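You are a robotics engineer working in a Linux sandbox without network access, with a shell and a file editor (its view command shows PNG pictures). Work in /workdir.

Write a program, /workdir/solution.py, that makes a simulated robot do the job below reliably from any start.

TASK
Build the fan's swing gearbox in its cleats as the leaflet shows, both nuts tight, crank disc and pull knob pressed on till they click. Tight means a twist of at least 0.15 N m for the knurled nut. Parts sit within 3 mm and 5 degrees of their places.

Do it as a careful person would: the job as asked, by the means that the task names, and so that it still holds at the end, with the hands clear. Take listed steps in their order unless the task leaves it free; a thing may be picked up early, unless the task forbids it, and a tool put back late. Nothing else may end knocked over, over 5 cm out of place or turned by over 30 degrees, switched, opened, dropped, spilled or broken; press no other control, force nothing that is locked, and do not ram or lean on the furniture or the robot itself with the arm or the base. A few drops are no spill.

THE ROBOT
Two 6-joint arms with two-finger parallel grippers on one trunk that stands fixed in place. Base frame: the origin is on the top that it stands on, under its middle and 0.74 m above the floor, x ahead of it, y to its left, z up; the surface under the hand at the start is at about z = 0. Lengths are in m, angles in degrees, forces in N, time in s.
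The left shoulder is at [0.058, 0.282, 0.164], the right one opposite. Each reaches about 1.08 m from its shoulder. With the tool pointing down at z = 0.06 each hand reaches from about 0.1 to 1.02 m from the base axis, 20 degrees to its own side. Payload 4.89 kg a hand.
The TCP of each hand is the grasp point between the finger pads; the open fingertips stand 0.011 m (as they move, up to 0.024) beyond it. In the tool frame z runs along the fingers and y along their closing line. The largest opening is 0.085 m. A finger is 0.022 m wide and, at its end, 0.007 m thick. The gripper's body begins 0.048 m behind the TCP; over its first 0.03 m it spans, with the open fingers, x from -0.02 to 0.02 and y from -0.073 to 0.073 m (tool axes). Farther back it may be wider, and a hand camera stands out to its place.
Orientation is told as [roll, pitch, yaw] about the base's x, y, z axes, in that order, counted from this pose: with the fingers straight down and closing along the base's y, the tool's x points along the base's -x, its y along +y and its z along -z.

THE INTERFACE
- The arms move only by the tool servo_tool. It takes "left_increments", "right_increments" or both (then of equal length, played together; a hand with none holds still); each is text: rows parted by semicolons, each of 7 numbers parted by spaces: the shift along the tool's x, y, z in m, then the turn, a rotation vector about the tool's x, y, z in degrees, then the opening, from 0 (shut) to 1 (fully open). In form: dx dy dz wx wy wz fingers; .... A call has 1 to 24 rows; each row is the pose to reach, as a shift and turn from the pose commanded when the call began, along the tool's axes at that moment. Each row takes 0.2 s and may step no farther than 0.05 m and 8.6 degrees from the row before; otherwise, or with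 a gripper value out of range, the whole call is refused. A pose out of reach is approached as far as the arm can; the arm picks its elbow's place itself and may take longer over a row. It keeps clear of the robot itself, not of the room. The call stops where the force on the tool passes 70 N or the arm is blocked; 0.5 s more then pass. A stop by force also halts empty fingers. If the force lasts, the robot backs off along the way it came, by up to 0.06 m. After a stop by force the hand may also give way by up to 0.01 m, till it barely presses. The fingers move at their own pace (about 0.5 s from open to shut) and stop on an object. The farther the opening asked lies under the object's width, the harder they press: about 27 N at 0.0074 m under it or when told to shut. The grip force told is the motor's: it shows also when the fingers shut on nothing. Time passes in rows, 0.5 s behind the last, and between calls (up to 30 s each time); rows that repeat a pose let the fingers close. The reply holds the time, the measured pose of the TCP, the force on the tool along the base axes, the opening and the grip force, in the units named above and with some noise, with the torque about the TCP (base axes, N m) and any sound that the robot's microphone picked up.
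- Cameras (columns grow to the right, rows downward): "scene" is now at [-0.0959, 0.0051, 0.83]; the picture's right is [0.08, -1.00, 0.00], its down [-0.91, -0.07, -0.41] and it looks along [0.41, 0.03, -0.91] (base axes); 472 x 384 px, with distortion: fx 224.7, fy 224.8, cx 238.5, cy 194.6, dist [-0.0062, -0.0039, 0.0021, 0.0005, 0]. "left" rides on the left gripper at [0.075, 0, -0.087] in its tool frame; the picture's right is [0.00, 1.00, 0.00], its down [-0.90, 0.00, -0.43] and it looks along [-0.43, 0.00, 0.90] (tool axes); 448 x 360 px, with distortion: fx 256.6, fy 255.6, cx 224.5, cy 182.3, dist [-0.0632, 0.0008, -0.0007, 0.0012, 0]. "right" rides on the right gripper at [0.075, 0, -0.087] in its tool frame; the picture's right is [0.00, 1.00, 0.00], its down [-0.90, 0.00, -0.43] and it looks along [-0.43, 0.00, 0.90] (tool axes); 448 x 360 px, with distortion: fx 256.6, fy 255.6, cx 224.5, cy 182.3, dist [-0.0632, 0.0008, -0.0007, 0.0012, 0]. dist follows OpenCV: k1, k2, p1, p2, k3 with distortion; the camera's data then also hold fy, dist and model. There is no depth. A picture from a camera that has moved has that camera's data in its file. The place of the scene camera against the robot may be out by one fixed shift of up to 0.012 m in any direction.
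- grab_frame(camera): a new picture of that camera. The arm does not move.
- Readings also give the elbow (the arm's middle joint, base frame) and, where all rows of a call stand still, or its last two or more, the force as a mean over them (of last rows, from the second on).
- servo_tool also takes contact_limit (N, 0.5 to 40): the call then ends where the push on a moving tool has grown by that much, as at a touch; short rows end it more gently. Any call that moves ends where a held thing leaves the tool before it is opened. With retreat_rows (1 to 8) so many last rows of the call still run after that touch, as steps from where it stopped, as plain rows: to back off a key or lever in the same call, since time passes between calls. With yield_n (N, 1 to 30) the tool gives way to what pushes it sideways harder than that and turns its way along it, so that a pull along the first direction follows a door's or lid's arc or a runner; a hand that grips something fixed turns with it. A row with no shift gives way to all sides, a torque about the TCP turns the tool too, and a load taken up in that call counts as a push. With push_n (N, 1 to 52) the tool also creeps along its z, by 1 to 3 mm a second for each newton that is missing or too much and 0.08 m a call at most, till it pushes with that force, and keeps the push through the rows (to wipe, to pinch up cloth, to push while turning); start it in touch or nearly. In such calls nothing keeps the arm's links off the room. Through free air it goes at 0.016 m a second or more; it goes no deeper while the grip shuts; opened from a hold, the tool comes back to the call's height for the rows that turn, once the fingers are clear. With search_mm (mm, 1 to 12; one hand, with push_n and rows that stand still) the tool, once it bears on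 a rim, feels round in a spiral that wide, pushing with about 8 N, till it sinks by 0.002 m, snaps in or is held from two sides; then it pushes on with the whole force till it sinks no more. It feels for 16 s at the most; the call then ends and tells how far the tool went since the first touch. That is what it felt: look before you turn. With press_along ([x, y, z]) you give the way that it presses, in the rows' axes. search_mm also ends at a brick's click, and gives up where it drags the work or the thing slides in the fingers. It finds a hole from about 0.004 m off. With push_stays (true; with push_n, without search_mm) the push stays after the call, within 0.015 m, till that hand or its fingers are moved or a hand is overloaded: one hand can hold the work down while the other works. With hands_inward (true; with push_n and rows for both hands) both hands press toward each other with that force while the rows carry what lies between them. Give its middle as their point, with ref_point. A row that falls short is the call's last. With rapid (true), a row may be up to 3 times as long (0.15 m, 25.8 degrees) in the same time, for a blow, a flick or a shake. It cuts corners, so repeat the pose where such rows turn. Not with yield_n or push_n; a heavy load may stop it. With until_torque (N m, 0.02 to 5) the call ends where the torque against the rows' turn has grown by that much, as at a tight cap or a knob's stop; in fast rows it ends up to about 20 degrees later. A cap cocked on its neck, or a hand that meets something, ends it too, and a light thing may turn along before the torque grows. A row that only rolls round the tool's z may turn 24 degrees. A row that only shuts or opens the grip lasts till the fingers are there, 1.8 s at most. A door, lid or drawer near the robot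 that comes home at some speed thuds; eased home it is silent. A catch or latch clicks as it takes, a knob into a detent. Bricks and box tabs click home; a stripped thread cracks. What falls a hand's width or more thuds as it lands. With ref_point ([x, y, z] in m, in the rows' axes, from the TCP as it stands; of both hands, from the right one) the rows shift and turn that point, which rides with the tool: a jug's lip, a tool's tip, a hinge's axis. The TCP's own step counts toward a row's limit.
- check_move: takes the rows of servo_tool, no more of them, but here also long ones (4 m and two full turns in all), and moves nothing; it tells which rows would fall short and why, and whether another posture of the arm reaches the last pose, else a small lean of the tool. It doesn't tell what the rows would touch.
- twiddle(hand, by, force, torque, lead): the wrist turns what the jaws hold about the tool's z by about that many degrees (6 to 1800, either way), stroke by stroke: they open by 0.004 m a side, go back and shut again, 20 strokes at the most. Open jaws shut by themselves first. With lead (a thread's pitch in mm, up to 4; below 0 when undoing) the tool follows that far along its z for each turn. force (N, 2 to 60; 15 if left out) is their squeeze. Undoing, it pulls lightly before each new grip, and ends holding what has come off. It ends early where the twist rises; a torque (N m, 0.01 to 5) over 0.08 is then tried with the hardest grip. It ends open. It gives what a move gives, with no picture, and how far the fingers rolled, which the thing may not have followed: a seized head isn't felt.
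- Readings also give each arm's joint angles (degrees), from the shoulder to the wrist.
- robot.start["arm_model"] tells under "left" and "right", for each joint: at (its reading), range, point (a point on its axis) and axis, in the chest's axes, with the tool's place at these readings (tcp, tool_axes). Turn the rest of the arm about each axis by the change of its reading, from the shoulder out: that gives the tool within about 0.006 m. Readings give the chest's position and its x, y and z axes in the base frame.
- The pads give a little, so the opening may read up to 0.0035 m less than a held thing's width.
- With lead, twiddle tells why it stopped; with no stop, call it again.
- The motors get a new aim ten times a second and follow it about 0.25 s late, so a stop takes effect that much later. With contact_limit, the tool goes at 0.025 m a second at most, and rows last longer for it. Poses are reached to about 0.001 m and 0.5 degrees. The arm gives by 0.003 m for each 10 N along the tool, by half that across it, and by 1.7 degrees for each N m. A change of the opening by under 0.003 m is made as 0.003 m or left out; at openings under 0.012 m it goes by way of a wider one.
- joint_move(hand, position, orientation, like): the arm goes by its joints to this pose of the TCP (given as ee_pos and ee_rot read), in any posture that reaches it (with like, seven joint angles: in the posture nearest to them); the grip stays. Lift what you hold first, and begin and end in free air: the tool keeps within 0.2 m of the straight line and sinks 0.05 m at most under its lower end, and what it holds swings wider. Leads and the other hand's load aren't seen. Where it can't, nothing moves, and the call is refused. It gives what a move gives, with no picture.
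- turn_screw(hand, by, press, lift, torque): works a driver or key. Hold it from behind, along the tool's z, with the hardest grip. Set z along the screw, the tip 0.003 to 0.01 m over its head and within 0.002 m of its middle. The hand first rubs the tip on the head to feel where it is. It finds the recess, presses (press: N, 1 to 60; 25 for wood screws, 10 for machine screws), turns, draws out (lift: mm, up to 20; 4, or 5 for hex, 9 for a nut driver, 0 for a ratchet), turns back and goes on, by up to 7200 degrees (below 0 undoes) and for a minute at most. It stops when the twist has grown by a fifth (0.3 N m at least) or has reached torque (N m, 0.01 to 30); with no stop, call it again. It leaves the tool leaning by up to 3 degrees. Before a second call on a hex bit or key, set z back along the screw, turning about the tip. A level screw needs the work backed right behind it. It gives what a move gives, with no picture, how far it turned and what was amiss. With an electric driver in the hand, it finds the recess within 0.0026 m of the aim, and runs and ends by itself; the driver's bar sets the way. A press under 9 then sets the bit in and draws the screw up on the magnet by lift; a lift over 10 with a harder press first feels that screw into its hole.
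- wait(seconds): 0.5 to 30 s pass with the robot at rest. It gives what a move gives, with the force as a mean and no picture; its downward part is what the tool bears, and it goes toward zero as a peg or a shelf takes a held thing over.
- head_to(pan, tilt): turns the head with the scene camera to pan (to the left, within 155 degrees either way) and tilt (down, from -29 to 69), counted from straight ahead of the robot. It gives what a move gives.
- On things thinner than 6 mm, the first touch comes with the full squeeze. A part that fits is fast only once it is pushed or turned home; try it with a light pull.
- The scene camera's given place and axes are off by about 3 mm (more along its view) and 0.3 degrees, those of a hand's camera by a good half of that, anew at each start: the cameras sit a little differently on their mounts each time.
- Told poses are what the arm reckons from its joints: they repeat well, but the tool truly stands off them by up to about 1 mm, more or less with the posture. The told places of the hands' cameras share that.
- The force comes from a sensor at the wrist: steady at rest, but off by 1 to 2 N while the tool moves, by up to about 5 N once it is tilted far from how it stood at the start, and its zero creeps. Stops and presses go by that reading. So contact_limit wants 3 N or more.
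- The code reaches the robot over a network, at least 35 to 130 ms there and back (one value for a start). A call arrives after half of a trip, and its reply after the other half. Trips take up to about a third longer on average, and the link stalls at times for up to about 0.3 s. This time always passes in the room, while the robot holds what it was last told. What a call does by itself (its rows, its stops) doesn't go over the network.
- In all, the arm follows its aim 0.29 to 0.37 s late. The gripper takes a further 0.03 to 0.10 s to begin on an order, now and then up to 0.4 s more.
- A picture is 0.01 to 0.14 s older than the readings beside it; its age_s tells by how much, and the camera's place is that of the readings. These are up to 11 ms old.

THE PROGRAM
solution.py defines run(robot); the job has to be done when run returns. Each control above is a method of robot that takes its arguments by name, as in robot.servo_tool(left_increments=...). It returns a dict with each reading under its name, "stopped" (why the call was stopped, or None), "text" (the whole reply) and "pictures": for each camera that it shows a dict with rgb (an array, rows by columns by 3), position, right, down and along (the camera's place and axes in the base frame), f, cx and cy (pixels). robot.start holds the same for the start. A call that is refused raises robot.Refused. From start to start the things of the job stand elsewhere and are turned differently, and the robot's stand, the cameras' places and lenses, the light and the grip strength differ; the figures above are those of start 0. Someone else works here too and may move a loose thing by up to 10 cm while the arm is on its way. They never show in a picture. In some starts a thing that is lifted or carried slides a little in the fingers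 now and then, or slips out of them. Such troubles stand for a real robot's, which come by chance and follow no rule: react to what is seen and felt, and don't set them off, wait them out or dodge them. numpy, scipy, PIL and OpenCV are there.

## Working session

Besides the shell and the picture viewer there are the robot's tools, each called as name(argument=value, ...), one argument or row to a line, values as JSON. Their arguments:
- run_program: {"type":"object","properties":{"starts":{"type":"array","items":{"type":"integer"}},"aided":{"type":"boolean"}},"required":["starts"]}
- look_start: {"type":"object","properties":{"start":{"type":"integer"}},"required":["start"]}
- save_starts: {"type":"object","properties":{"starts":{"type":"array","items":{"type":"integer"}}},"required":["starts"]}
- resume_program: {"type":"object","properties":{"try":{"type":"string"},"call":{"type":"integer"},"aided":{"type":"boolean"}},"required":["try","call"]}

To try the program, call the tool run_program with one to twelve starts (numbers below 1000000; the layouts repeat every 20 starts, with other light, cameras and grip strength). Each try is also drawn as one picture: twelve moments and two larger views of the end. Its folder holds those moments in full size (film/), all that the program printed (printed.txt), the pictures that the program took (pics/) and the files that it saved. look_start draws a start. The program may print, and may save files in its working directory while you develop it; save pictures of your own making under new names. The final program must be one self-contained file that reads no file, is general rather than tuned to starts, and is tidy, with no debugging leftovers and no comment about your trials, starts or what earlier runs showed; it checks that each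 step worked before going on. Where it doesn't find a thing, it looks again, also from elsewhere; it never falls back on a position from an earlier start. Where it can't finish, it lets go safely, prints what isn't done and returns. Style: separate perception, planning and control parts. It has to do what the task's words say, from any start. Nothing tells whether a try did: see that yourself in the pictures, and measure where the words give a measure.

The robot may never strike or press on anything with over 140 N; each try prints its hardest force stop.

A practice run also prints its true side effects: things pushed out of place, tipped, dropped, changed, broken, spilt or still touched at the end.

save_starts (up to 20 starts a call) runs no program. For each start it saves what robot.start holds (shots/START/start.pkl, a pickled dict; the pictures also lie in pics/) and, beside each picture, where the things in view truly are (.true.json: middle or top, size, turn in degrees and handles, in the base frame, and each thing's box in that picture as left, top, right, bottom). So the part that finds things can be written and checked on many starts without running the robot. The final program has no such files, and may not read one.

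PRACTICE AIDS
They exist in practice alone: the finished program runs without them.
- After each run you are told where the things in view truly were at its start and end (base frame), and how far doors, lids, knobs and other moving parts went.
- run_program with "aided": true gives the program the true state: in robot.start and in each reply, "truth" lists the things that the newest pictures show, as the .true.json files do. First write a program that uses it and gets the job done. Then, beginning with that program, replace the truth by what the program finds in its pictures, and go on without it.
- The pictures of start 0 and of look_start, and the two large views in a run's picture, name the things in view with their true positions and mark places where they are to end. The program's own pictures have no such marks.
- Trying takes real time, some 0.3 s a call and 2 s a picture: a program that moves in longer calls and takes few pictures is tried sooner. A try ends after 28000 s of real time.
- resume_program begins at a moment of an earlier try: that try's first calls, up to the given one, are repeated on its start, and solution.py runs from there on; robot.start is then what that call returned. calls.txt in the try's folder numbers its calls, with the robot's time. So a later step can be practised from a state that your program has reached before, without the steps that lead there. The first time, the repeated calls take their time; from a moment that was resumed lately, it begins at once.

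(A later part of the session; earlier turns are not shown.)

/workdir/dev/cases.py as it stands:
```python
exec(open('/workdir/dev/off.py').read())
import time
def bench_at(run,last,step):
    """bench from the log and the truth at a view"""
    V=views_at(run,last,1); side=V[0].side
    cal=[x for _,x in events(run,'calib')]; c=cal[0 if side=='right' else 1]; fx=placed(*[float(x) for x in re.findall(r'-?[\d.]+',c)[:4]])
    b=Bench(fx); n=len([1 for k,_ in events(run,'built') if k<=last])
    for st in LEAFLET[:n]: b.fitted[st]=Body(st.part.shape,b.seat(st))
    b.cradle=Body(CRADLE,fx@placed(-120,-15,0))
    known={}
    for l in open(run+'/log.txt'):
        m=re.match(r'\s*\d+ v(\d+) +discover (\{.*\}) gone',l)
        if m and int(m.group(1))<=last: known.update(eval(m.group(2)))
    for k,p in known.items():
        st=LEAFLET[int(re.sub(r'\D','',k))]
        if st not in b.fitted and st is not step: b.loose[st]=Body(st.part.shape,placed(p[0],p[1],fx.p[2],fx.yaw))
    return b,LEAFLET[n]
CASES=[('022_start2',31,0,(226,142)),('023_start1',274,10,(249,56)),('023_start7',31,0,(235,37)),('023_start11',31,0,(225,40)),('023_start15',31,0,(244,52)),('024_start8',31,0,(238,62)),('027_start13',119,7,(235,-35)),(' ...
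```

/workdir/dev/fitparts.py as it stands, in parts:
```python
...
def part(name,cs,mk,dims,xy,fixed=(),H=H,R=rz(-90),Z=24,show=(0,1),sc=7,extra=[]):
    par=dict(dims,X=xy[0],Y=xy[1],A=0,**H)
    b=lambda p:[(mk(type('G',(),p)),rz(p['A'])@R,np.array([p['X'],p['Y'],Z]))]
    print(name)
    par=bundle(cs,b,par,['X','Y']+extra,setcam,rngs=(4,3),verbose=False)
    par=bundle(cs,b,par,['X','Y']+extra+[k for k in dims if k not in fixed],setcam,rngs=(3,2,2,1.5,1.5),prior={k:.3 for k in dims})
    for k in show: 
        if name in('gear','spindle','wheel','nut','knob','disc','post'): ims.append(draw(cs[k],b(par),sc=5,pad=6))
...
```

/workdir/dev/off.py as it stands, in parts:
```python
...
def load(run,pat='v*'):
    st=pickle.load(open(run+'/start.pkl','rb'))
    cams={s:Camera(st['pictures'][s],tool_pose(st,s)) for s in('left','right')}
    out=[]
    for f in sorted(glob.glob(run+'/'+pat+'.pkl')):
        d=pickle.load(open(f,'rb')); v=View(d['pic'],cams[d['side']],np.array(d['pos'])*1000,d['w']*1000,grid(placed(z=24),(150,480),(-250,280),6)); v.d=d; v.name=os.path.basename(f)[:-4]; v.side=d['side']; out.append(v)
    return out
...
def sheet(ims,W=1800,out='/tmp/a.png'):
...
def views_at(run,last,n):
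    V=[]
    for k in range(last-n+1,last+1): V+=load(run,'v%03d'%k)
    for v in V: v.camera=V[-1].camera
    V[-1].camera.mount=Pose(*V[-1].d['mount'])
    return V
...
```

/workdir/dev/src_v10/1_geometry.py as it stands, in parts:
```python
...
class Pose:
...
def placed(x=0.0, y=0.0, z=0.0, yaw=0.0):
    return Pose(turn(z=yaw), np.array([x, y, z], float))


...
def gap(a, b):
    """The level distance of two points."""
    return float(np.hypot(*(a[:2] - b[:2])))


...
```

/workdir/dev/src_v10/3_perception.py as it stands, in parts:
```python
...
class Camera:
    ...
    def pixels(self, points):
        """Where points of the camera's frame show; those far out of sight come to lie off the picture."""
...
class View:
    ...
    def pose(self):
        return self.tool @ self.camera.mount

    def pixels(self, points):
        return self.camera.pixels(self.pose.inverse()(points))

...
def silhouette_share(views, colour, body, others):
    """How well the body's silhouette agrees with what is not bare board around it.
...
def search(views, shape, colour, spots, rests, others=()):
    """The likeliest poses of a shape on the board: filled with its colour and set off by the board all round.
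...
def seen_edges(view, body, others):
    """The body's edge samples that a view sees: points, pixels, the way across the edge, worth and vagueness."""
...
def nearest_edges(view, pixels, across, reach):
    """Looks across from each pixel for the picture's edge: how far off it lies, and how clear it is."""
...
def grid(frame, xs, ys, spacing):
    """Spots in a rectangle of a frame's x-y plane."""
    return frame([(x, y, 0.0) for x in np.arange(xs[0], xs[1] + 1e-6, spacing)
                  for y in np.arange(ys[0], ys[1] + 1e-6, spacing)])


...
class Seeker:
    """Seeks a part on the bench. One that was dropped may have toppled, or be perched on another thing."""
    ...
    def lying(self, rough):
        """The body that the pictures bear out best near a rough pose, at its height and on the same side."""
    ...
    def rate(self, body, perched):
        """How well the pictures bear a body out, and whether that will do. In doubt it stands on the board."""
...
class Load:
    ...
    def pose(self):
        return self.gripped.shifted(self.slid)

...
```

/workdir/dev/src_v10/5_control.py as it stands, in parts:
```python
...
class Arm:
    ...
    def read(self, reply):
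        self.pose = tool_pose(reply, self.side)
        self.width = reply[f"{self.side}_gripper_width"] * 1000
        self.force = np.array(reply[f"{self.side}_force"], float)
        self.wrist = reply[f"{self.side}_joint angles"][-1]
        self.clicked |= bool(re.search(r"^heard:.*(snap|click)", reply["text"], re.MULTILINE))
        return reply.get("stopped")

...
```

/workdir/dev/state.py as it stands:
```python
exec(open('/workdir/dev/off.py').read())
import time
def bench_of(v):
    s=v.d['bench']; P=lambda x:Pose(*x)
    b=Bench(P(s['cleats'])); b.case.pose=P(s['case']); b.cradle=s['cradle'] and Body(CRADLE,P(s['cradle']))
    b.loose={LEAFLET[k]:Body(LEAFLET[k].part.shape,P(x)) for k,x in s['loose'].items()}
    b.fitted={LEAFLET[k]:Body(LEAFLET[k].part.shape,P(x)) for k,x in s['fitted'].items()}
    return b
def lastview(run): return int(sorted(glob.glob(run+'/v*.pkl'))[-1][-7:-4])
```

View /tmp/a.png

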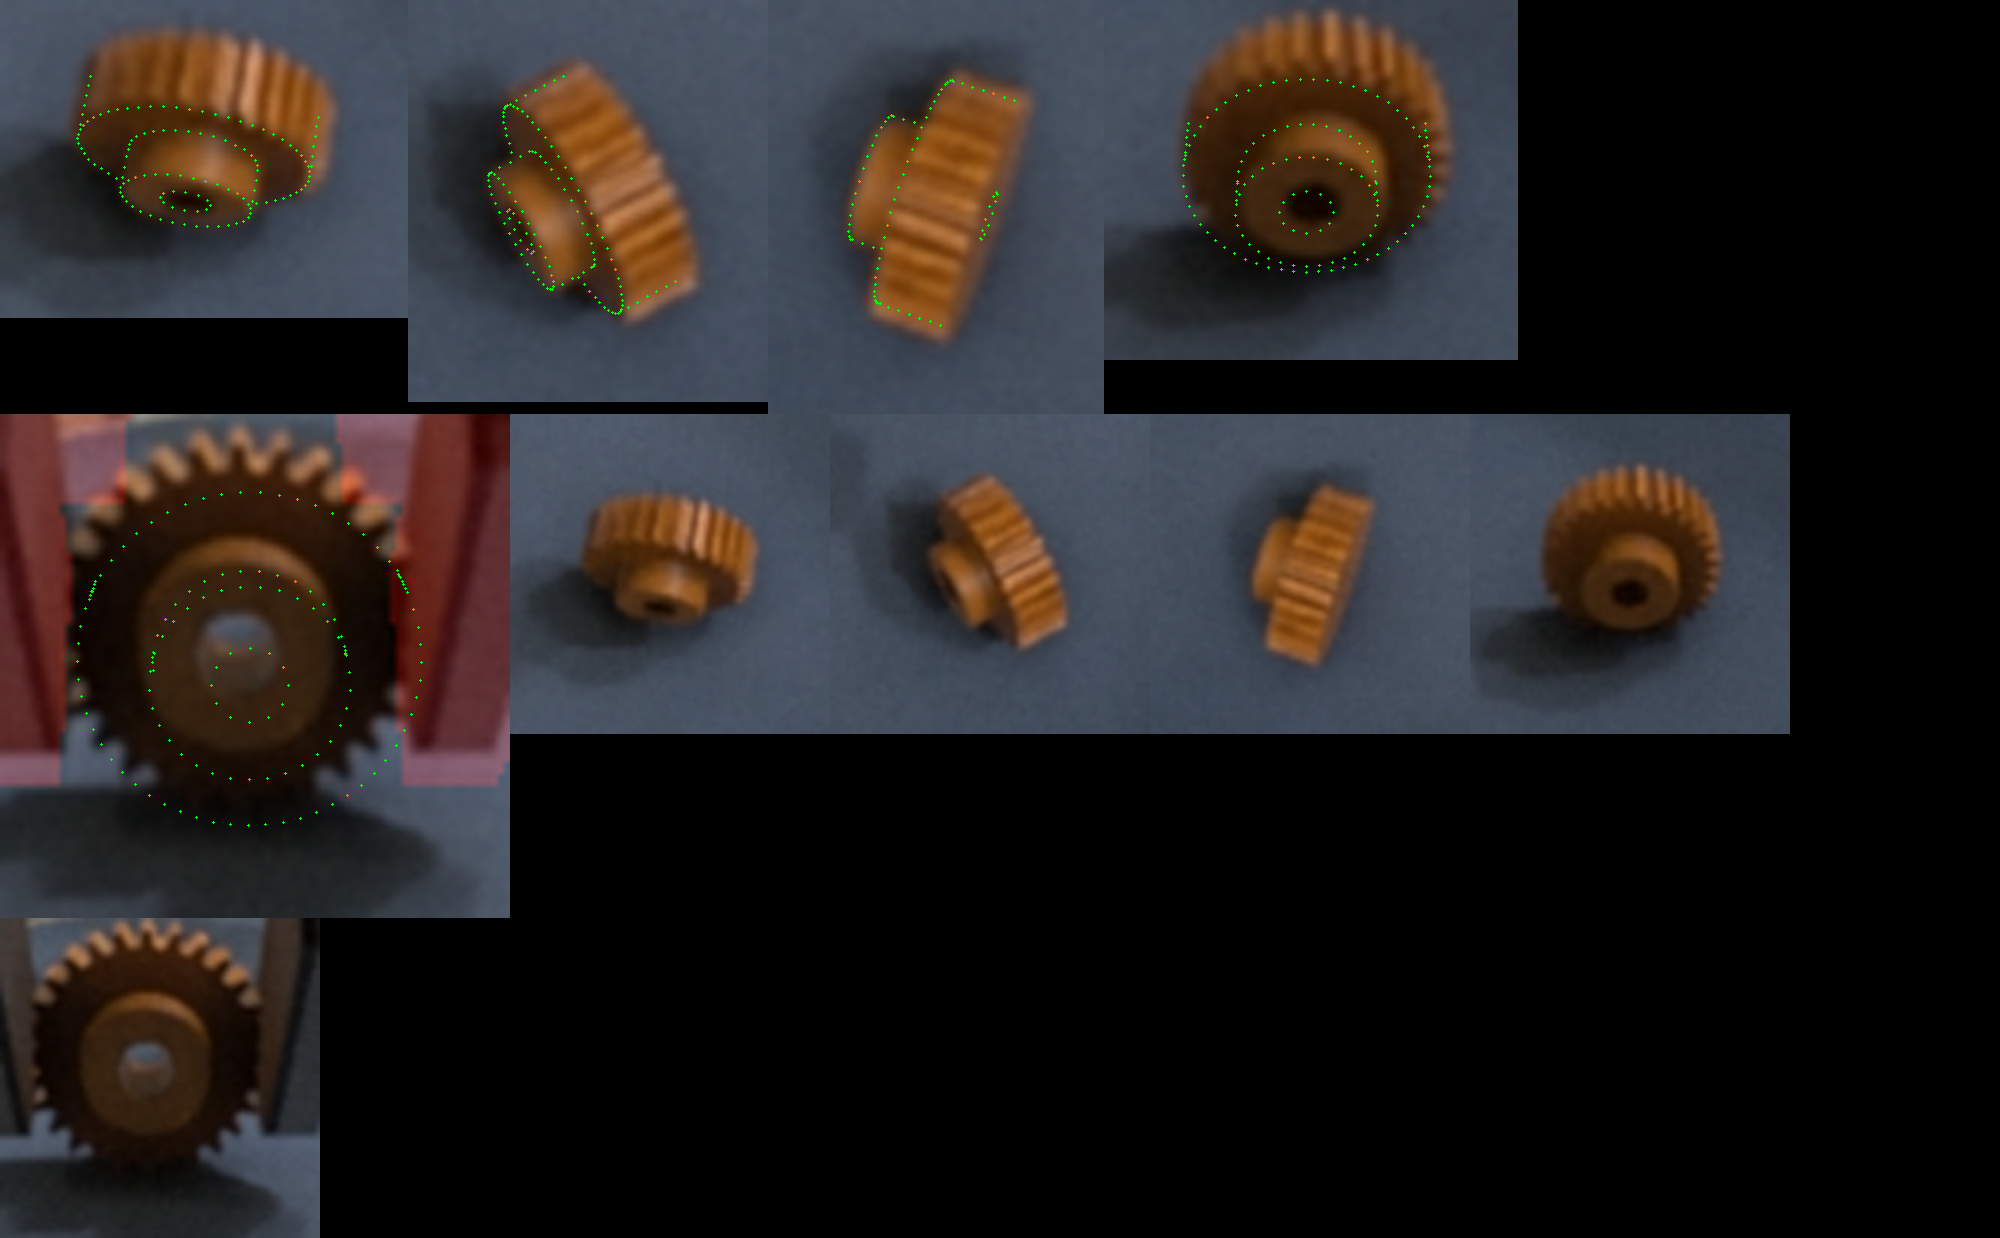

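```bash
cd /workdir && cat > /tmp/w.py <<'EOF'
exec(open('/workdir/dev/state.py').read())
run='runs/042_start112'
V=views_at(run,99,3)+load(run,'v100')+load(run,'v101')
ims=[]
for v in V:
    uv=v.pixels(np.array([[328,2.4,31]]))[0].astype(int)
    im=v.d['pic']['rgb'][max(0,uv[1]-50):uv[1]+50,max(0,uv[0]-50):uv[0]+50,::-1].copy()
    ims.append(cv2.resize(im,None,fx=3,fy=3,interpolation=cv2.INTER_CUBIC)[::-1,::-1])
sheet(ims,1500)
EOF
OMP_NUM_THREADS=1 python /tmp/w.py; sed -n '444,452p' runs/042_start112/calls.txt; grep -n "v096\|v097" runs/042_start112/log.txt
```

```text
444 575.3 s servo_tool
445 575.5 s check_move
446 580.5 s servo_tool
447 582.4 s servo_tool
448 585.0 s servo_tool
449 586.1 s servo_tool
450 587.7 s servo_tool
451 589.2 s servo_tool
452 590.6 s servo_tool
63: 572 v096   load d [ 0. -0. -0.] [ 0. -0.  0.] e0.45 est [329.2  37.5  38. ] yaw 120.3 tilt 90.0 
64: 575 v096 take True worm wheel yaw -60 -> -90 lean 40 -> 50 hold [-4.6  0.  25.8] grip 29/6 sp 12 cost 6.7 w 28.9 call 444
65: 589 v096 rearrange None call 451
```

View /tmp/a.png

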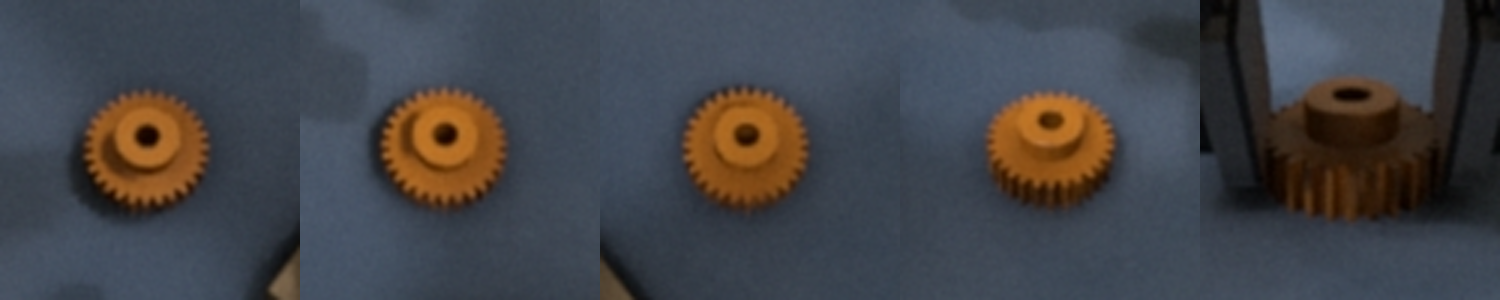

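```bash
cd /workdir && cat dev/drops.py dev/bench_drops.py | head -80; grep -l "tilt 180.0" runs/*/log.txt | wc -l; grep -H "confirm .* tilt 1[78][0-9]\.\|confirm .* tilt 16" runs/*/log.txt | cut -c1-190 | tail -60
```

```text
exec(open('/workdir/dev/state.py').read())
NAME=lambda st:'gearbox cover' if st.part.name=='cover' else st.part.name
def drops(run):
    """(last view of the 4 at the loss place)"""
    L=open(run+'/log.txt').read().split('\n'); out=[]
    for i,l in enumerate(L):
        if 'INJECTED' in l or 'left the tool' in l:
            for m in L[i+1:]:
                if ' built ' in m or 'INJECTED' in m: break
                if ' perched ' in m or ' discover ' in m:
                    out.append(int(re.search(r' v(\d+)',m).group(1))); break
    return out
def case(run,n,k=4):
    V=views_at(run,n,k); b=bench_of(V[-1]); st=[s for s in LEAFLET if s not in b.fitted and s not in b.loose]
    st=st[0] if st else [s for s in LEAFLET if s not in b.fitted][0]
    b.loose.pop(st,None); b.dropped[st]=b.seat(st).p
    known=[x.centre for s,x in {**b.loose,**b.fitted}.items() if s.part is st.part]
    T=[t for v in V for t in v.d['truth'] if t['name']==NAME(st) and all(gap(np.array(t['centre'])*1000,c)>6 for c in known)]
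    before(b,run,n)
    return V,b,st,(T[-1] if T else None)

def before(b,run,n):
    prev=[v for v,_ in events(run,'built') if v<n]
    if prev:
        A=views_at(run,prev[-1],3); b.before=A,(Pose(*A[-1].d['bench']['case']) if A[-1].d.get('bench') else b.case.pose)
    else:
        k=[v for v,_ in events(run,'calib')][-1]; A=views_at(run,k-5,4); A[0].camera.mount=Pose(*load(run,'v%03d'%(k+1))[0].d['mount']); b.before=A,b.case.pose
exec(open('/workdir/dev/drops.py').read())
import multiprocessing as mp
exec(open('/workdir/dev/cases.py').read().split('\n',1)[1])
def old_case(name,n,k,xy):
    run='/workdir/runs/'+name; V=views_at(run,n,4); st=LEAFLET[k]; b,_=bench_at(run,n,st); b.dropped[st]=b.seat(st).p; before(b,run,n)
    T=[t for v in V for t in v.d['truth'] if t['name']==NAME(st)]
    return V,b,st,min(T,key=lambda t:gap(np.array(t['centre'])*1000,np.array(xy)))
JOBS=[(case,run,n) for run in sorted(glob.glob('/workdir/runs/02[8]_*')+glob.glob('/workdir/runs/03*')) for n in drops(run)]+[(old_case,*c) for c in CASES]
def job(i):
    f,*a=JOBS[i]; V,b,st,t=f(*a); t0=time.process_time()
    if not t: return '%2d no truth'%i
    S=Seeker(V,st.part,b,True); c=np.array(t['centre'])*1000
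    body=S.find(b.spots(3),(),True,True)
    tilt=t['tilt']
    if st.part.twins: tilt=min(tilt,180-tilt)
    ok=body is not None and np.linalg.norm(body.centre-c)<5 and (abs(body.pose.tilt-tilt)<15 or st.part is WORM_SHAFT)
    return '%2d %s %-12s %3d %-16s true %s %3d | %s %.0fs'%(i,'ok  ' if ok else 'MISS',os.path.basename(a[0]),a[1],st.part.name,c.round(),tilt,body and '%s %3d e%.2f old%.2f merit %.2f %d / %.2f %d'%(body.centre.round(),body.pose.tilt,S.support(body),b.shown_before(body),*S.rate(body,False),*S.rate(body,True)),time.process_time()-t0)
if __name__=='__main__':
    cv2.setNumThreads(1)
    with mp.Pool(2) as p:
        for r in p.imap(job,[int(x) for x in sys.argv[1:]] or range(len(JOBS))): print(r,flush=True)
8
runs/022_start8/log.txt: 769 v170 confirm knurled nut 3 [ 260.9 -273.6   36.8] yaw 164.0 tilt 180.0 e0.69 c0.64 b1.00 TRUE [261, -274] z24 yaw 90 tilt 180
runs/023_start4/log.txt:1536 v229 confirm crank disc 3 [ 264.6 -152.5   23.9] yaw -31.1 tilt 0.0 e0.39 c0.77 b0.98 TRUE [266, -152] z16 yaw 89 tilt 161
runs/023_start4/log.txt:1566 v233 confirm crank disc 3 [ 267.8 -149.5   29.5] yaw 53.1 tilt 49.5 e0.39 c0.76 b0.95 TRUE [265, -154] z16 yaw 81 tilt 161
runs/023_start4/log.txt:1594 v237 confirm crank disc 3 [ 264.2 -156.4   23.9] yaw -157.0 tilt 0.0 e0.39 c0.74 b1.00 TRUE [265, -156] z16 yaw 83 tilt 161
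runs/023_start4/log.txt:1637 v244 confirm crank disc 3 [ 263.5 -159.5   23.9] yaw 143.6 tilt 0.0 e0.41 c0.75 b0.99 TRUE [265, -159] z16 yaw 83 tilt 161
runs/023_start4/log.txt:1666 v248 confirm crank disc 3 [ 263.1 -162.4   23.9] yaw 132.3 tilt 0.0 e0.40 c0.77 b0.99 TRUE [264, -162] z16 yaw 84 tilt 161
runs/023_start4/log.txt:1696 v251 confirm crank disc 3 [ 262.9 -165.9   23.8] yaw 131.1 tilt 0.0 e0.41 c0.76 b0.99 TRUE [264, -165] z16 yaw 84 tilt 161
runs/023_start4/log.txt:1726 v254 confirm crank disc 3 [ 262.6 -168.5   23.7] yaw -102.8 tilt 0.0 e0.40 c0.74 b1.00 TRUE [264, -168] z16 yaw 84 tilt 161
runs/023_start4/log.txt:1754 v257 confirm crank disc 3 [ 261.5 -170.1   23.6] yaw -16.0 tilt 0.0 e0.42 c0.74 b0.98 TRUE [262, -169] z16 yaw 91 tilt 161
runs/023_start4/log.txt:1784 v260 confirm crank disc 3 [ 261.2 -173.    23.5] yaw -167.1 tilt 0.0 e0.43 c0.72 b1.00 TRUE [262, -172] z16 yaw 85 tilt 161
runs/028_start11/log.txt: 616 v119 confirm knurled nut 3 [ 246.8 -123.1   37.5] yaw -135.0 tilt 180.0 e0.79 c0.55 b0.75 TRUE [246, -124] z24 yaw 90 tilt 180
runs/028_start11/log.txt: 711 v127 confirm knurled nut 3 [ 246.1 -123.4   37.8] yaw -5.7 tilt 174.4 e0.86 c0.60 b0.73 TRUE [246, -124] z24 yaw 90 tilt 180
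runs/028_start11/log.txt: 743 v130 confirm knurled nut 3 [ 245.2 -123.4   37.4] yaw -8.5 tilt 174.4 e0.82 c0.65 b0.72 TRUE [246, -124] z24 yaw 90 tilt 180
runs/028_start12/log.txt:1306 v165 confirm crank disc 3 [192.5 -97.9  41.5] yaw -75.8 tilt 162.1 e0.69 c0.56 b0.78 TRUE [196, -100] z16 yaw -34 tilt 161
runs/028_start12/log.txt:1334 v168 confirm crank disc 3 [192.4 -97.6  41.8] yaw 58.3 tilt 160.9 e0.77 c0.62 b0.81 TRUE [196, -100] z16 yaw -34 tilt 161
runs/028_start9/log.txt: 608 v116 confirm clutch ring 3 [239.5  -4.5  50. ] yaw -34.1 tilt 13.2 e0.78 c0.76 b0.00 TRUE [239, -6] z48 yaw 99 tilt 169
runs/028_start9/log.txt: 644 v119 confirm clutch ring 3 [239.9  -4.   50.7] yaw -23.1 tilt 12.9 e0.73 c0.73 b0.00 TRUE [239, -6] z48 yaw 99 tilt 169
runs/030_start10/log.txt: 773 v139 confirm knurled nut 3 [ 239.  -123.6   37. ] yaw -135.0 tilt 180.0 e0.83 c0.74 b0.79 TRUE [239, -124] z24 yaw 123 tilt 180
runs/030_start10/log.txt: 863 v144 confirm knurled nut 3 [ 325.5 -112.2   37. ] yaw -45.0 tilt 180.0 e0.83 c0.75 b1.00 TRUE [325, -113] z24 yaw -12 tilt 180
runs/030_start10/log.txt: 933 v149 confirm knurled nut 3 [ 325.9 -112.5   37. ] yaw -45.0 tilt 180.0 e0.84 c0.76 b1.00 TRUE [326, -113] z24 yaw 123 tilt 180
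runs/030_start10/log.txt:1000 v154 confirm knurled nut 3 [ 326.2 -112.8   37. ] yaw -75.0 tilt 180.0 e0.85 c0.73 b1.00 TRUE [326, -113] z24 yaw -102 tilt 180
runs/030_start10/log.txt:1062 v159 confirm knurled nut 3 [ 325.7 -112.1   37. ] yaw -120.0 tilt 180.0 e0.82 c0.73 b0.99 TRUE [325, -113] z24 yaw 64 tilt 180
runs/030_start10/log.txt:1127 v164 confirm knurled nut 3 [ 325.7 -112.8   37. ] yaw -60.0 tilt 180.0 e0.85 c0.72 b1.00 TRUE [325, -113] z24 yaw -77 tilt 180
runs/030_start10/log.txt:1194 v169 confirm knurled nut 3 [ 325.7 -112.7   37. ] yaw -135.0 tilt 180.0 e0.83 c0.74 b1.00 TRUE [325, -113] z24 yaw 63 tilt 180
runs/030_start10/log.txt:1257 v174 confirm knurled nut 3 [ 325.6 -112.5   37. ] yaw -120.0 tilt 180.0 e0.83 c0.72 b1.00 TRUE [325, -113] z24 yaw -71 tilt 180
runs/030_start10/log.txt:1319 v179 confirm knurled nut 3 [ 325.9 -112.7   37. ] yaw 30.0 tilt 180.0 e0.84 c0.72 b1.00 TRUE [325, -113] z24 yaw 139 tilt 180
runs/030_start14/log.txt:1216 v149 confirm crank disc 3 [181.6 -82.3  42.3] yaw -178.3 tilt 161.4 e0.69 c0.82 b0.89 TRUE [185, -84] z16 yaw -16 tilt 161
runs/030_start14/log.txt:1278 v154 confirm crank disc 3 [329.6 -93.1  42.3] yaw -10.5 tilt 163.6 e0.66 c0.78 b1.00 TRUE [330, -97] z16 yaw -92 tilt 161
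runs/030_start14/log.txt:1342 v159 confirm crank disc 3 [ 409.7 -134.8   42.2] yaw -60.7 tilt 162.9 e0.67 c0.77 b1.00 TRUE [409, -139] z16 yaw -92 tilt 161
runs/030_start2/log.txt: 373 v069 confirm bearing block 3 [262.6  74.5  32.8] yaw -90.6 tilt 16.8 e0.79 c0.73 b0.39 TRUE [262, 74] z28 yaw -90 tilt 18
runs/030_start2/log.txt: 887 v141 confirm large crank gear 3 [253.2  12.1  42.2] yaw -35.5 tilt 16.9 e0.74 c0.91 b0.12 TRUE [255, 19] z33 yaw -85 tilt 17
runs/030_start3/log.txt: 931 v145 confirm pinion spindle 3 [182.3  53.9  73.9] yaw 65.7 tilt 178.5 e0.70 c0.49 b0.02 TRUE [178, 64] z22 yaw -110 tilt 118
runs/030_start3/log.txt: 984 v149 confirm pinion spindle 3 [179.6  47.   77. ] yaw -35.2 tilt 167.2 e0.77 c0.55 b0.00 TRUE [178, 64] z22 yaw -110 tilt 118
runs/030_start3/log.txt:1028 v153 confirm pinion spindle 3 [178.4  42.9  80.8] yaw -17.4 tilt 164.2 e0.82 c0.57 b0.02 TRUE [178, 64] z22 yaw -110 tilt 118
runs/030_start3/log.txt:1070 v157 confirm pinion spindle 3 [178.4  43.1  81.4] yaw -35.5 tilt 163.2 e0.78 c0.65 b0.01 TRUE [178, 64] z22 yaw -110 tilt 118
runs/030_start3/log.txt:1112 v161 confirm pinion spindle 3 [178.5  42.6  79.8] yaw -18.6 tilt 161.0 e0.77 c0.59 b0.02 TRUE [178, 64] z22 yaw -110 tilt 118
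runs/030_start3/log.txt:1154 v165 confirm pinion spindle 3 [178.6  42.1  80.4] yaw -8.3 tilt 160.5 e0.81 c0.61 b0.03 TRUE [178, 64] z22 yaw -110 tilt 118
runs/030_start3/log.txt:1195 v169 confirm pinion spindle 3 [179.   42.5  80.1] yaw -22.8 tilt 163.3 e0.82 c0.60 b0.01 TRUE [178, 64] z22 yaw -110 tilt 118
runs/030_start3/log.txt:1228 v173 confirm pinion spindle 3 [179.1  43.5  84.1] yaw 24.5 tilt 169.5 e0.76 c0.57 b0.02 TRUE [178, 64] z22 yaw -110 tilt 118
runs/030_start7/log.txt: 847 v110 confirm pinion spindle 3 [239.7   1.   73.3] yaw 167.0 tilt 162.0 e0.76 c0.66 b0.01 TRUE [245, 10] z27 yaw -52 tilt 61
runs/030_start8/log.txt:1444 v218 confirm knurled nut 3 [255.3  13.1  84.5] yaw 129.8 tilt 163.0 e0.81 c0.66 b0.49 TRUE [253, 15] z63 yaw -89 tilt 19
runs/032_start42/log.txt: 797 v130 confirm worm wheel 3 [225.4 175.5  39.1] yaw 15.0 tilt 180.0 e0.62 c0.81 b0.93 TRUE [226, 176] z24 yaw -90 tilt 0
runs/032_start42/log.txt: 930 v140 confirm worm wheel 3 [326.4  92.3  39.1] yaw 30.0 tilt 180.0 e0.64 c0.81 b0.88 TRUE [328, 93] z24 yaw -50 tilt 0
runs/032_start51/log.txt: 974 v162 confirm worm wheel 3 [223.6 150.8  38.9] yaw 15.0 tilt 180.0 e0.74 c0.80 b0.92 TRUE [224, 151] z24 yaw -90 tilt 0
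runs/033_start63/log.txt: 610 v110 confirm worm wheel 3 [167.8 270.6  39. ] yaw -120.0 tilt 180.0 e0.81 c0.65 b0.94
runs/041_start107/log.txt: 551 v106 confirm worm wheel 3 [298.1  99.8  39. ] yaw -15.0 tilt 180.0 e0.64 c0.81 b0.94
runs/041_start107/log.txt: 652 v122 confirm worm wheel 3 [296.2 100.6  39. ] yaw -75.0 tilt 180.0 e0.67 c0.81 b0.88
runs/041_start107/log.txt: 722 v129 confirm worm wheel 3 [266.8 158.9  39. ] yaw 120.0 tilt 180.0 e0.63 c0.81 b0.88
runs/042_start112/log.txt: 472 v089 confirm worm wheel 3 [232.5 198.8  38.8] yaw 0.0 tilt 180.0 e0.59 c0.81 b0.96
runs/042_start112/log.txt: 600 v099 confirm worm wheel 3 [328.    2.4  38.8] yaw -15.0 tilt 180.0 e0.70 c0.82 b0.95
```

```bash
cd /workdir && sed -n '283,348p' dev/src/3_perception.py
```

```text
    body.pose = body.pose.shifted(shifts[merit.argmax()])
    return body


def fit(views, bodies, spread, others=(), reaches=(3, 2, 1.5, 1.5), frame=None, mount_spread=np.zeros(6)):
    """Moves the bodies, as one, till their edges lie on the pictures' edges.

    `spread` tells how far they may be off, in three shifts and three turns of the frame (the base's axes at the first
    body, unless given). With `mount_spread` the camera's mount is calibrated along with them.
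    """
    frame = frame or placed(*bodies[0].pose.p)
    starts, camera = [body.pose for body in bodies], views[0].camera
    spreads = np.concatenate([spread, mount_spread])
    mounted = camera.told.inverse() @ camera.mount
    change = np.concatenate([np.zeros(6), mounted.p, rotation_vector(mounted.R)])
    for reach in reaches:
        rows, offsets, trust = [], [], []
        for view, body in itertools.product(views, bodies):
            points, pixels, across, worth, vague = seen_edges(view, body, [*bodies, *others])
            offset, clear = nearest_edges(view, pixels, across, reach)
            pull = np.column_stack([np.sum((view.pixels(points + d) - view.pixels(points - d)) * across, axis=1)
                                    for d in np.eye(3) / 2])
            rows.append(np.hstack([sign * block @ pivot.R for sign, pivot in ((1, frame), (-1, view.pose))
                                   for block in (pull, np.radians(np.cross(points - pivot.p, pull)))]))
            offsets.append(offset)
            trust.append(2 * worth * clear * (EDGE_NOISE / vague) ** 2)
        rows, offsets, trust = np.vstack(rows) * spreads, np.concatenate(offsets), np.concatenate(trust)
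        step, so_far = np.zeros(12), change / np.where(spreads > 0, spreads, np.inf)
        for scale in (reach, reach / 2, reach / 4, reach / 5):
            weighted = rows.T * trust / (1 + ((offsets - rows @ step) / scale) ** 2)
            step = np.linalg.solve(weighted @ rows + np.eye(12), weighted @ offsets - so_far)
        change += step * spreads
        for body, start in zip(bodies, starts):
            body.pose = frame @ Pose(turn(*change[3:6]), change[:3]) @ frame.inverse() @ start
        if np.any(mount_spread):
            camera.mount = camera.told @ Pose(turn(*change[9:]), change[6:9])


def grid(frame, xs, ys, spacing):
    """Spots in a rectangle of a frame's x-y plane."""
    return frame([(x, y, 0.0) for x in np.arange(xs[0], xs[1] + 1e-6, spacing)
                  for y in np.arange(ys[0], ys[1] + 1e-6, spacing)])


def find_case(views):
    """The rough pose of the case, by its four cleats, or None."""
    spots = grid(placed(z=20), (80, 750), (-550, 550), 5)
    found = []
    for pose in search(views, CLEATS, WOOD, spots, [placed(yaw=yaw) for yaw in range(0, 180, 6)]):
        cleats = Body(CLEATS, pose)
        fit(views, [cleats], (9, 9, 5, 0, 0, 5), reaches=(5, 4, 3, 2, 1.5))
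        found.append((edge_support(views, cleats), cleats.pose))
    support, pose = max(found, key=lambda entry: entry[0], default=(0, None))
    return pose if support > 0.35 else None


def calibrate(views, rough, board_height=None):
    """Calibrates a hand camera on the empty case in its cleats, and gives their pose."""
    start = rough if board_height is None else rough.at_height(board_height)
    spread, mount_spread = (9, 9, 9 if board_height is None else 0, 0, 0, 5), (2, 2, 3, 0.3, 0.3, 0.3)
    cleats = Body(CLEATS, start)
    fit(views, [cleats], spread, reaches=(8, 6, 4, 3), mount_spread=mount_spread)
    case = max((Body(CASE, cleats.pose @ placed(yaw=yaw)) for yaw in (0, 180)),
               key=lambda body: edge_support(views, body, [cleats]))
    fit(views, [case, cleats], spread, mount_spread=mount_spread)
    if edge_support(views, case, [cleats]) < 0.4:
```

```bash
cd /workdir && sed -n '40,80p' dev/off.py; cat > dev/sides.py <<'EOF'
exec(open('/workdir/dev/state.py').read())
import multiprocessing as mp
def confirms(run):
    out=[]
    for l in open(run+'/log.txt'):
        m=re.search(r' v(\d+) confirm (.+?) (\d) \[([-\d. ]+)\] yaw \S+ tilt (\S+)(.*)',l)
        if m:
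            t=re.search(r'TRUE .* tilt (\d+)',m.group(6))
            out.append((run,int(m.group(1)),m.group(2),int(m.group(3)),np.array(m.group(4).split(),float),float(m.group(5)),t and float(t.group(1))))
    return out
def setup(run,n,name,k,p):
    V=views_at(run,n,k)
    if 'mount' in V[-1].d: V[0].camera.mount=Pose(*V[-1].d['mount'])
    b=bench_of(V[-1])
    cands=[s for s in b.loose if s.part.name==name]
    st=min(cands,key=lambda s:gap(b.loose[s].pose.p,p))
    known=b.loose.pop(st); b.dropped[st]=p
    return V,b,st,known
def borne_total(views,body,others):
    borne=total=0
    for view in views:
        _, pixels, across, worth, vague = seen_edges(view, body, others)
        offset, clear = nearest_edges(view, pixels, across, 2.0)
        borne += np.sum(worth * clear * np.exp(-0.5 * (offset / vague) ** 2)); total += worth.sum()
    return borne,total
def job(c):
    run,n,name,k,p,tilt,true=c
    try: V,b,st,known=setup(run,n,name,k,p)
    except Exception as e: return None
    S=Seeker(V,st.part,b,True); spots=grid(placed(*p[:2],b.level),(-30,30),(-30,30),2)
    rows=[]
    for rests in S.rests():
        bodies=[S.lying(q) for q in search(V,S.shape,st.part.colour,spots,rests,S.others)]
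        if not bodies: continue
        body=max(bodies,key=lambda x:S.rate(x,False)[::-1])
        rows.append((body.pose.tilt,*borne_total(V,body,S.others),silhouette_share(V,st.part.colour,body,S.others),*S.rate(body,False)))
    return os.path.basename(run),n,name,tilt,true,rows
if __name__=='__main__':
    cv2.setNumThreads(1)
    runs=sorted(r for r in glob.glob('/workdir/runs/0[234]*') if os.path.exists(r+'/log.txt') and int(os.path.basename(r)[:3])>=28)
    C=[c for r in runs for c in confirms(r)]
    names=sys.argv[2].split(',') if len(sys.argv)>2 else None
    odd=[c for c in C if c[5]>5 or (c[6] or 0)>5]
    plain=[c for c in C if not (c[5]>5 or (c[6] or 0)>5)]
    rng=np.random.default_rng(0); pick=list(odd)
    for nm in {c[2] for c in C}:
        L=[c for c in plain if c[2]==nm]; pick+=[L[i] for i in rng.permutation(len(L))[:30]]
    pick=[c for c in pick if c[2]!='worm shaft' and (not names or any(x in c[2] for x in names))]
    print(len(pick),flush=True)
    with mp.Pool(2) as p: R=[r for r in p.imap(job,pick) if r]
    pickle.dump(R,open(sys.argv[1],'wb'))
EOF
time OMP_NUM_THREADS=1 timeout 570 python dev/sides.py /tmp/sides0.pkl wheel,nut
```

```text
    for v in V: v.camera=V[-1].camera
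    V[-1].camera.mount=Pose(*V[-1].d['mount'])
    return V
def all_truth(V):
    T={}
    for v in V:
        for n,b in truths(v): T[n,tuple(np.round(b.pose.p[:2]/8))]=(n,b)
    out=[]
    for n,b in T.values():
        if not any(n==m and gap(b.pose.p,o.pose.p)<4 for m,o in out): out.append((n,b))
    return out
def events(run,word):
    for l in open(run+'/log.txt'):
        m=re.match(r'\s*\d+ v(\d+) +'+word+r' (.*)',l)
        if m: yield int(m.group(1)),m.group(2)
def fixed(run):
    c=[x for _,x in events(run,'calib')][-1]; v=[float(x) for x in re.findall(r'-?[\d.]+',c)[:4]]
    return placed(*v)
def mk(fx,others):
    b=Bench(fx); b.bodies=lambda without=None:others; return b
116
real	8m6.837s
user	15m47.961s
sys	0m0.880s
```

```bash
cd /workdir && cat > /tmp/show.py <<'EOF'
import pickle,sys
R=pickle.load(open(sys.argv[1],'rb'))
for run,n,name,tilt,true,rows in sorted(R,key=lambda r:r[2]):
    if len(sys.argv)>2 and sys.argv[2] not in name: continue
    rows=[r for r in rows if r[4]>0]
    best=max(rows,key=lambda r:(r[5],r[4]))[0] if rows else -1
    print('%-12s %3d %-6s was %3.0f true %4s best %3.0f'%(run,n,name.split()[-1],tilt,true and int(true),best),' | '.join('%3.0f %3.0f/%3.0f=%.2f s%.2f m%.2f'%(r[0],r[1],r[2],r[1]/max(r[2],20),r[3],r[4]) for r in rows if r[0]<5 or r[0]>170 or r[0]==best))
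EOF
python /tmp/show.py /tmp/sides0.pkl wheel; python /tmp/show.py /tmp/sides0.pkl nut | awk 'NR%2==0'
```

```text
028_start8   130 wheel  was 141 true   86 best  -1 
028_start8   133 wheel  was 141 true   86 best  -1 
031_start29   89 wheel  was  90 true None best 180   0 124/388=0.32 s0.66 m1.67 | 180 114/142=0.80 s0.75 m2.36
031_start29   94 wheel  was  90 true None best 180   0 146/392=0.37 s0.73 m1.94 | 180 114/143=0.80 s0.78 m2.48
031_start29   99 wheel  was  90 true None best 180   0 102/393=0.26 s0.65 m1.66 | 180 114/140=0.82 s0.77 m2.47
031_start29  115 wheel  was  90 true None best 180   0 140/392=0.36 s0.62 m1.66 | 180 118/145=0.82 s0.77 m2.47
031_start29  120 wheel  was  90 true None best 180   0 141/391=0.36 s0.73 m1.92 | 180 114/144=0.79 s0.77 m2.46
031_start29  125 wheel  was  90 true None best 180   0 101/393=0.26 s0.65 m1.65 | 180 117/143=0.82 s0.77 m2.49
031_start29  130 wheel  was  90 true None best 180   0 139/391=0.36 s0.72 m1.91 | 180 117/143=0.82 s0.77 m2.50
031_start29  135 wheel  was  90 true None best 180   0 114/393=0.29 s0.65 m1.68 | 180 112/140=0.80 s0.78 m2.48
031_start29  140 wheel  was  90 true None best 180   0 116/393=0.30 s0.67 m1.73 | 180 116/141=0.82 s0.77 m2.50
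032_start42  130 wheel  was 180 true  0.0 best 180   0 256/392=0.65 s0.78 m2.31 | 180  89/142=0.63 s0.80 m2.33
032_start42  135 wheel  was  90 true   90 best  90   0 153/393=0.39 s0.69 m1.85 |  90 167/243=0.69 s0.72 m2.23 | 180  87/143=0.61 s0.70 m2.09
032_start42  140 wheel  was 180 true  0.0 best   0   0 269/392=0.69 s0.78 m2.36 | 180  91/142=0.64 s0.80 m2.35
032_start42  145 wheel  was  90 true   90 best  90   0 192/393=0.49 s0.67 m1.92 |  90 216/270=0.80 s0.75 m2.41 | 180  70/142=0.49 s0.74 m2.05
032_start47  104 wheel  was  25 true   29 best 180   0 188/387=0.49 s0.84 m2.11 | 180  69/112=0.62 s0.81 m2.25
032_start51  162 wheel  was 180 true  0.0 best 180   0 282/391=0.72 s0.78 m2.38 | 180 101/142=0.71 s0.79 m2.42
032_start51  167 wheel  was  90 true   90 best  90   0 179/393=0.45 s0.65 m1.87 |  90 231/316=0.73 s0.81 m2.40 | 180  90/144=0.63 s0.67 m2.07
033_start63  110 wheel  was 180 true None best 180   0 286/376=0.76 s0.77 m2.39 | 180 103/129=0.80 s0.81 m2.49
033_start63  115 wheel  was  90 true None best  90   0 204/394=0.52 s0.73 m2.08 |  90 260/322=0.81 s0.81 m2.47 | 180  98/142=0.69 s0.70 m2.17
041_start107 106 wheel  was 180 true None best 180   0 247/391=0.63 s0.78 m2.31 | 180  89/139=0.64 s0.81 m2.37
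041_start107 122 wheel  was 180 true None best 180   0 249/391=0.64 s0.79 m2.32 | 180  93/143=0.65 s0.82 m2.38
041_start107 129 wheel  was 180 true None best 180   0 250/393=0.64 s0.77 m2.28 | 180  89/141=0.63 s0.80 m2.35
041_start107 134 wheel  was  90 true None best  90   0 176/391=0.45 s0.66 m1.87 |  90 198/274=0.72 s0.78 m2.37 | 180  69/143=0.49 s0.73 m2.00
041_start107 137 wheel  was  90 true None best  90   0 178/392=0.45 s0.59 m1.75 |  90 200/275=0.73 s0.79 m2.39 | 180  73/141=0.52 s0.73 m2.06
041_start107 140 wheel  was  90 true None best  90   0 177/392=0.45 s0.59 m1.75 |  90 200/273=0.73 s0.78 m2.38 | 180  79/144=0.55 s0.73 m2.08
041_start107 143 wheel  was  90 true None best  90   0 174/393=0.44 s0.60 m1.72 |  90 204/273=0.75 s0.78 m2.40 | 180  75/144=0.52 s0.73 m2.05
041_start107 146 wheel  was  90 true None best  90   0 175/393=0.45 s0.60 m1.73 |  90 200/273=0.73 s0.79 m2.39 | 180  72/141=0.51 s0.73 m2.05
041_start107 149 wheel  was  90 true None best  90   0 176/393=0.45 s0.60 m1.74 |  90 198/274=0.72 s0.78 m2.37 | 180  70/140=0.50 s0.72 m2.02
042_start112  89 wheel  was 180 true None best 180   0 249/393=0.63 s0.78 m2.31 | 180  85/143=0.59 s0.81 m2.31
042_start112  94 wheel  was  90 true None best  90   0 177/393=0.45 s0.67 m1.88 |  90 206/274=0.75 s0.79 m2.41 | 180  67/142=0.47 s0.73 m1.97
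042_start112  99 wheel  was 180 true None best 180   0 267/393=0.68 s0.78 m2.35 | 180  96/142=0.68 s0.81 m2.41
042_start112 104 wheel  was  90 true None best  90   0 176/393=0.45 s0.67 m1.87 |  90 207/264=0.78 s0.74 m2.38 | 180  68/142=0.48 s0.73 m2.00
042_start118  72 wheel  was   0 true None best   0   0 309/400=0.77 s0.79 m2.44 | 180 112/147=0.76 s0.79 m2.43
028_start15   94 wheel  was   0 true  0.0 best 180   0 307/400=0.77 s0.79 m2.45 | 180 118/148=0.80 s0.78 m2.49
032_start44  116 wheel  was   0 true  0.0 best   0   0 312/399=0.78 s0.79 m2.44 | 180 109/147=0.74 s0.78 m2.41
032_start41   77 wheel  was   0 true  0.0 best 180   0 271/384=0.70 s0.77 m2.34 | 180  98/133=0.74 s0.80 m2.42
041_start105  77 wheel  was   0 true None best 180   0 307/401=0.77 s0.80 m2.45 | 180 113/147=0.77 s0.79 m2.45
032_start51  146 wheel  was   0 true  0.0 best   0   0 292/399=0.73 s0.79 m2.41 | 180 104/147=0.71 s0.78 m2.40
031_start25   72 wheel  was   0 true None best 180   0 284/384=0.74 s0.77 m2.38 | 180  98/133=0.74 s0.82 m2.44
033_start53   72 wheel  was   0 true None best   0   0 309/398=0.78 s0.79 m2.45 | 180 111/148=0.75 s0.79 m2.44
031_start21   77 wheel  was   0 true None best 180   0 309/384=0.80 s0.77 m2.44 | 180 100/132=0.76 s0.81 m2.46
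032_start43   75 wheel  was   0 true  0.0 best 180   0 284/400=0.71 s0.80 m2.41 | 180 104/147=0.71 s0.79 m2.41
032_start42  150 wheel  was   0 true  0.0 best 180   0 284/400=0.71 s0.79 m2.39 | 180 102/147=0.69 s0.79 m2.40
041_start104  72 wheel  was   0 true None best 180   0 259/400=0.65 s0.78 m2.31 | 180  95/147=0.64 s0.78 m2.33
042_start112  72 wheel  was   0 true None best 180   0 265/400=0.66 s0.78 m2.32 | 180  98/147=0.67 s0.78 m2.34
033_start52   78 wheel  was   0 true None best 180   0 238/400=0.59 s0.78 m2.25 | 180  96/147=0.65 s0.78 m2.34
042_start127  96 wheel  was   0 true None best 180   0 315/399=0.79 s0.79 m2.45 | 180 113/147=0.77 s0.79 m2.46
031_start27   72 wheel  was   0 true None best 180   0 268/399=0.67 s0.78 m2.34 | 180 104/149=0.70 s0.78 m2.39
032_start42  114 wheel  was   0 true  0.0 best 180   0 263/398=0.66 s0.79 m2.34 | 180 101/147=0.68 s0.80 m2.39
033_start58   72 wheel  was   0 true None best   0   0 311/399=0.78 s0.80 m2.45 | 180 114/149=0.77 s0.78 m2.44
028_start12   72 wheel  was   0 true  0.0 best 180   0 313/400=0.78 s0.79 m2.45 | 180 116/147=0.79 s0.78 m2.46
030_start12   72 wheel  was   0 true  0.0 best   0   0 317/400=0.79 s0.80 m2.47 | 180 116/148=0.78 s0.78 m2.47
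041_start100  72 wheel  was   0 true None best 180   0 230/398=0.58 s0.78 m2.23 | 180  90/146=0.62 s0.79 m2.31
042_start119  72 wheel  was   0 true None best 180   0 261/399=0.65 s0.78 m2.30 | 180  99/146=0.68 s0.78 m2.34
033_start61   82 wheel  was   0 true None best 180   0 307/399=0.77 s0.79 m2.45 | 180 112/145=0.77 s0.80 m2.47
030_start9    72 wheel  was   0 true  0.0 best 180   0 294/400=0.73 s0.79 m2.40 | 180 113/148=0.76 s0.78 m2.42
041_start109  72 wheel  was   0 true None best 180   0 288/399=0.72 s0.79 m2.39 | 180 108/147=0.74 s0.78 m2.42
031_start25   77 wheel  was   0 true None best   0   0 314/399=0.79 s0.80 m2.49 | 180 115/147=0.78 s0.79 m2.48
028_start11   73 wheel  was   0 true  0.0 best 180   0 229/398=0.57 s0.79 m2.25 | 180  84/146=0.57 s0.80 m2.29
042_start112 109 wheel  was   0 true None best 180   0 266/401=0.66 s0.80 m2.36 | 180 100/147=0.68 s0.78 m2.37
042_start116  72 wheel  was   0 true None best   0   0 324/398=0.81 s0.79 m2.49 | 180 115/147=0.78 s0.79 m2.46
042_start107  88 wheel  was   0 true None best 180   0 268/399=0.67 s0.79 m2.34 | 180  99/148=0.67 s0.79 m2.35
028_start11  127 nut    was 174 true  180 best 180   0 141/262=0.54 s0.92 m2.31 | 180 174/220=0.79 s0.90 m2.53
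030_start10  139 nut    was 180 true  180 best 180   0 160/262=0.61 s0.92 m2.45 | 180 181/218=0.83 s0.92 m2.66
030_start10  149 nut    was 180 true  180 best 180   0 160/262=0.61 s0.90 m2.47 | 180 188/223=0.84 s0.90 m2.72
030_start10  159 nut    was 180 true  180 best 180   0 153/262=0.58 s0.89 m2.43 | 180 183/223=0.82 s0.90 m2.70
030_start10  169 nut    was 180 true  180 best 180   0 163/262=0.62 s0.91 m2.50 | 180 185/224=0.83 s0.89 m2.69
030_start10  179 nut    was 180 true  180 best 180   0 168/262=0.64 s0.91 m2.51 | 180 186/223=0.84 s0.90 m2.71
030_start8   218 nut    was 163 true   19 best  90   0  46/123=0.37 s0.44 m1.31 |  90  43/ 92=0.46 s0.45 m1.41 | 180  32/108=0.30 s0.41 m1.20
032_start49  204 nut    was  96 true  0.0 best  -1 
032_start49  212 nut    was 102 true  0.0 best  -1 
032_start49  220 nut    was 104 true  0.0 best  -1 
032_start49  228 nut    was 102 true  0.0 best  -1 
042_start107 139 nut    was   0 true None best   0   0 219/260=0.84 s0.90 m2.75 | 180 147/224=0.66 s0.84 m2.48
042_start147 105 nut    was   0 true None best   0   0 223/267=0.84 s0.91 m2.76 | 180 143/228=0.63 s0.83 m2.43
041_start110 102 nut    was   0 true None best   0   0 213/266=0.80 s0.91 m2.73 | 180 134/227=0.59 s0.82 m2.38
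031_start26  132 nut    was   0 true None best   0   0 228/267=0.85 s0.89 m2.71 | 180 142/229=0.62 s0.83 m2.40
031_start20  120 nut    was   0 true None best   0   0 227/267=0.85 s0.89 m2.72 | 180 132/228=0.58 s0.82 m2.35
030_start14  102 nut    was   0 true  0.0 best   0   0 209/266=0.78 s0.90 m2.70 | 180 127/229=0.56 s0.83 m2.36
031_start22  109 nut    was   0 true None best   0   0 160/266=0.60 s0.82 m2.30 | 180 103/228=0.45 s0.77 m2.07
042_start114 120 nut    was   0 true None best   0   0 220/266=0.83 s0.90 m2.70 | 180 144/228=0.63 s0.83 m2.41
041_start105 107 nut    was   0 true None best   0   0 207/265=0.78 s0.89 m2.60 | 180 143/228=0.62 s0.83 m2.36
032_start48  173 nut    was   0 true  0.0 best   0   0 223/266=0.84 s0.89 m2.69 | 180 133/227=0.59 s0.82 m2.34
041_start90  120 nut    was   0 true None best   0   0 226/267=0.85 s0.89 m2.70 | 180 138/228=0.61 s0.83 m2.35
033_start52  126 nut    was   0 true None best   0   0 214/267=0.80 s0.89 m2.66 | 180 124/228=0.54 s0.81 m2.29
031_start31  120 nut    was   0 true None best   0   0 196/266=0.73 s0.88 m2.59 | 180 118/229=0.52 s0.80 m2.26
041_start104 120 nut    was   0 true None best   0   0 220/266=0.83 s0.88 m2.67 | 180 131/227=0.57 s0.82 m2.32
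031_start21  125 nut    was   0 true None best   0   0 209/266=0.78 s0.89 m2.60 | 180 123/229=0.54 s0.82 m2.24
```

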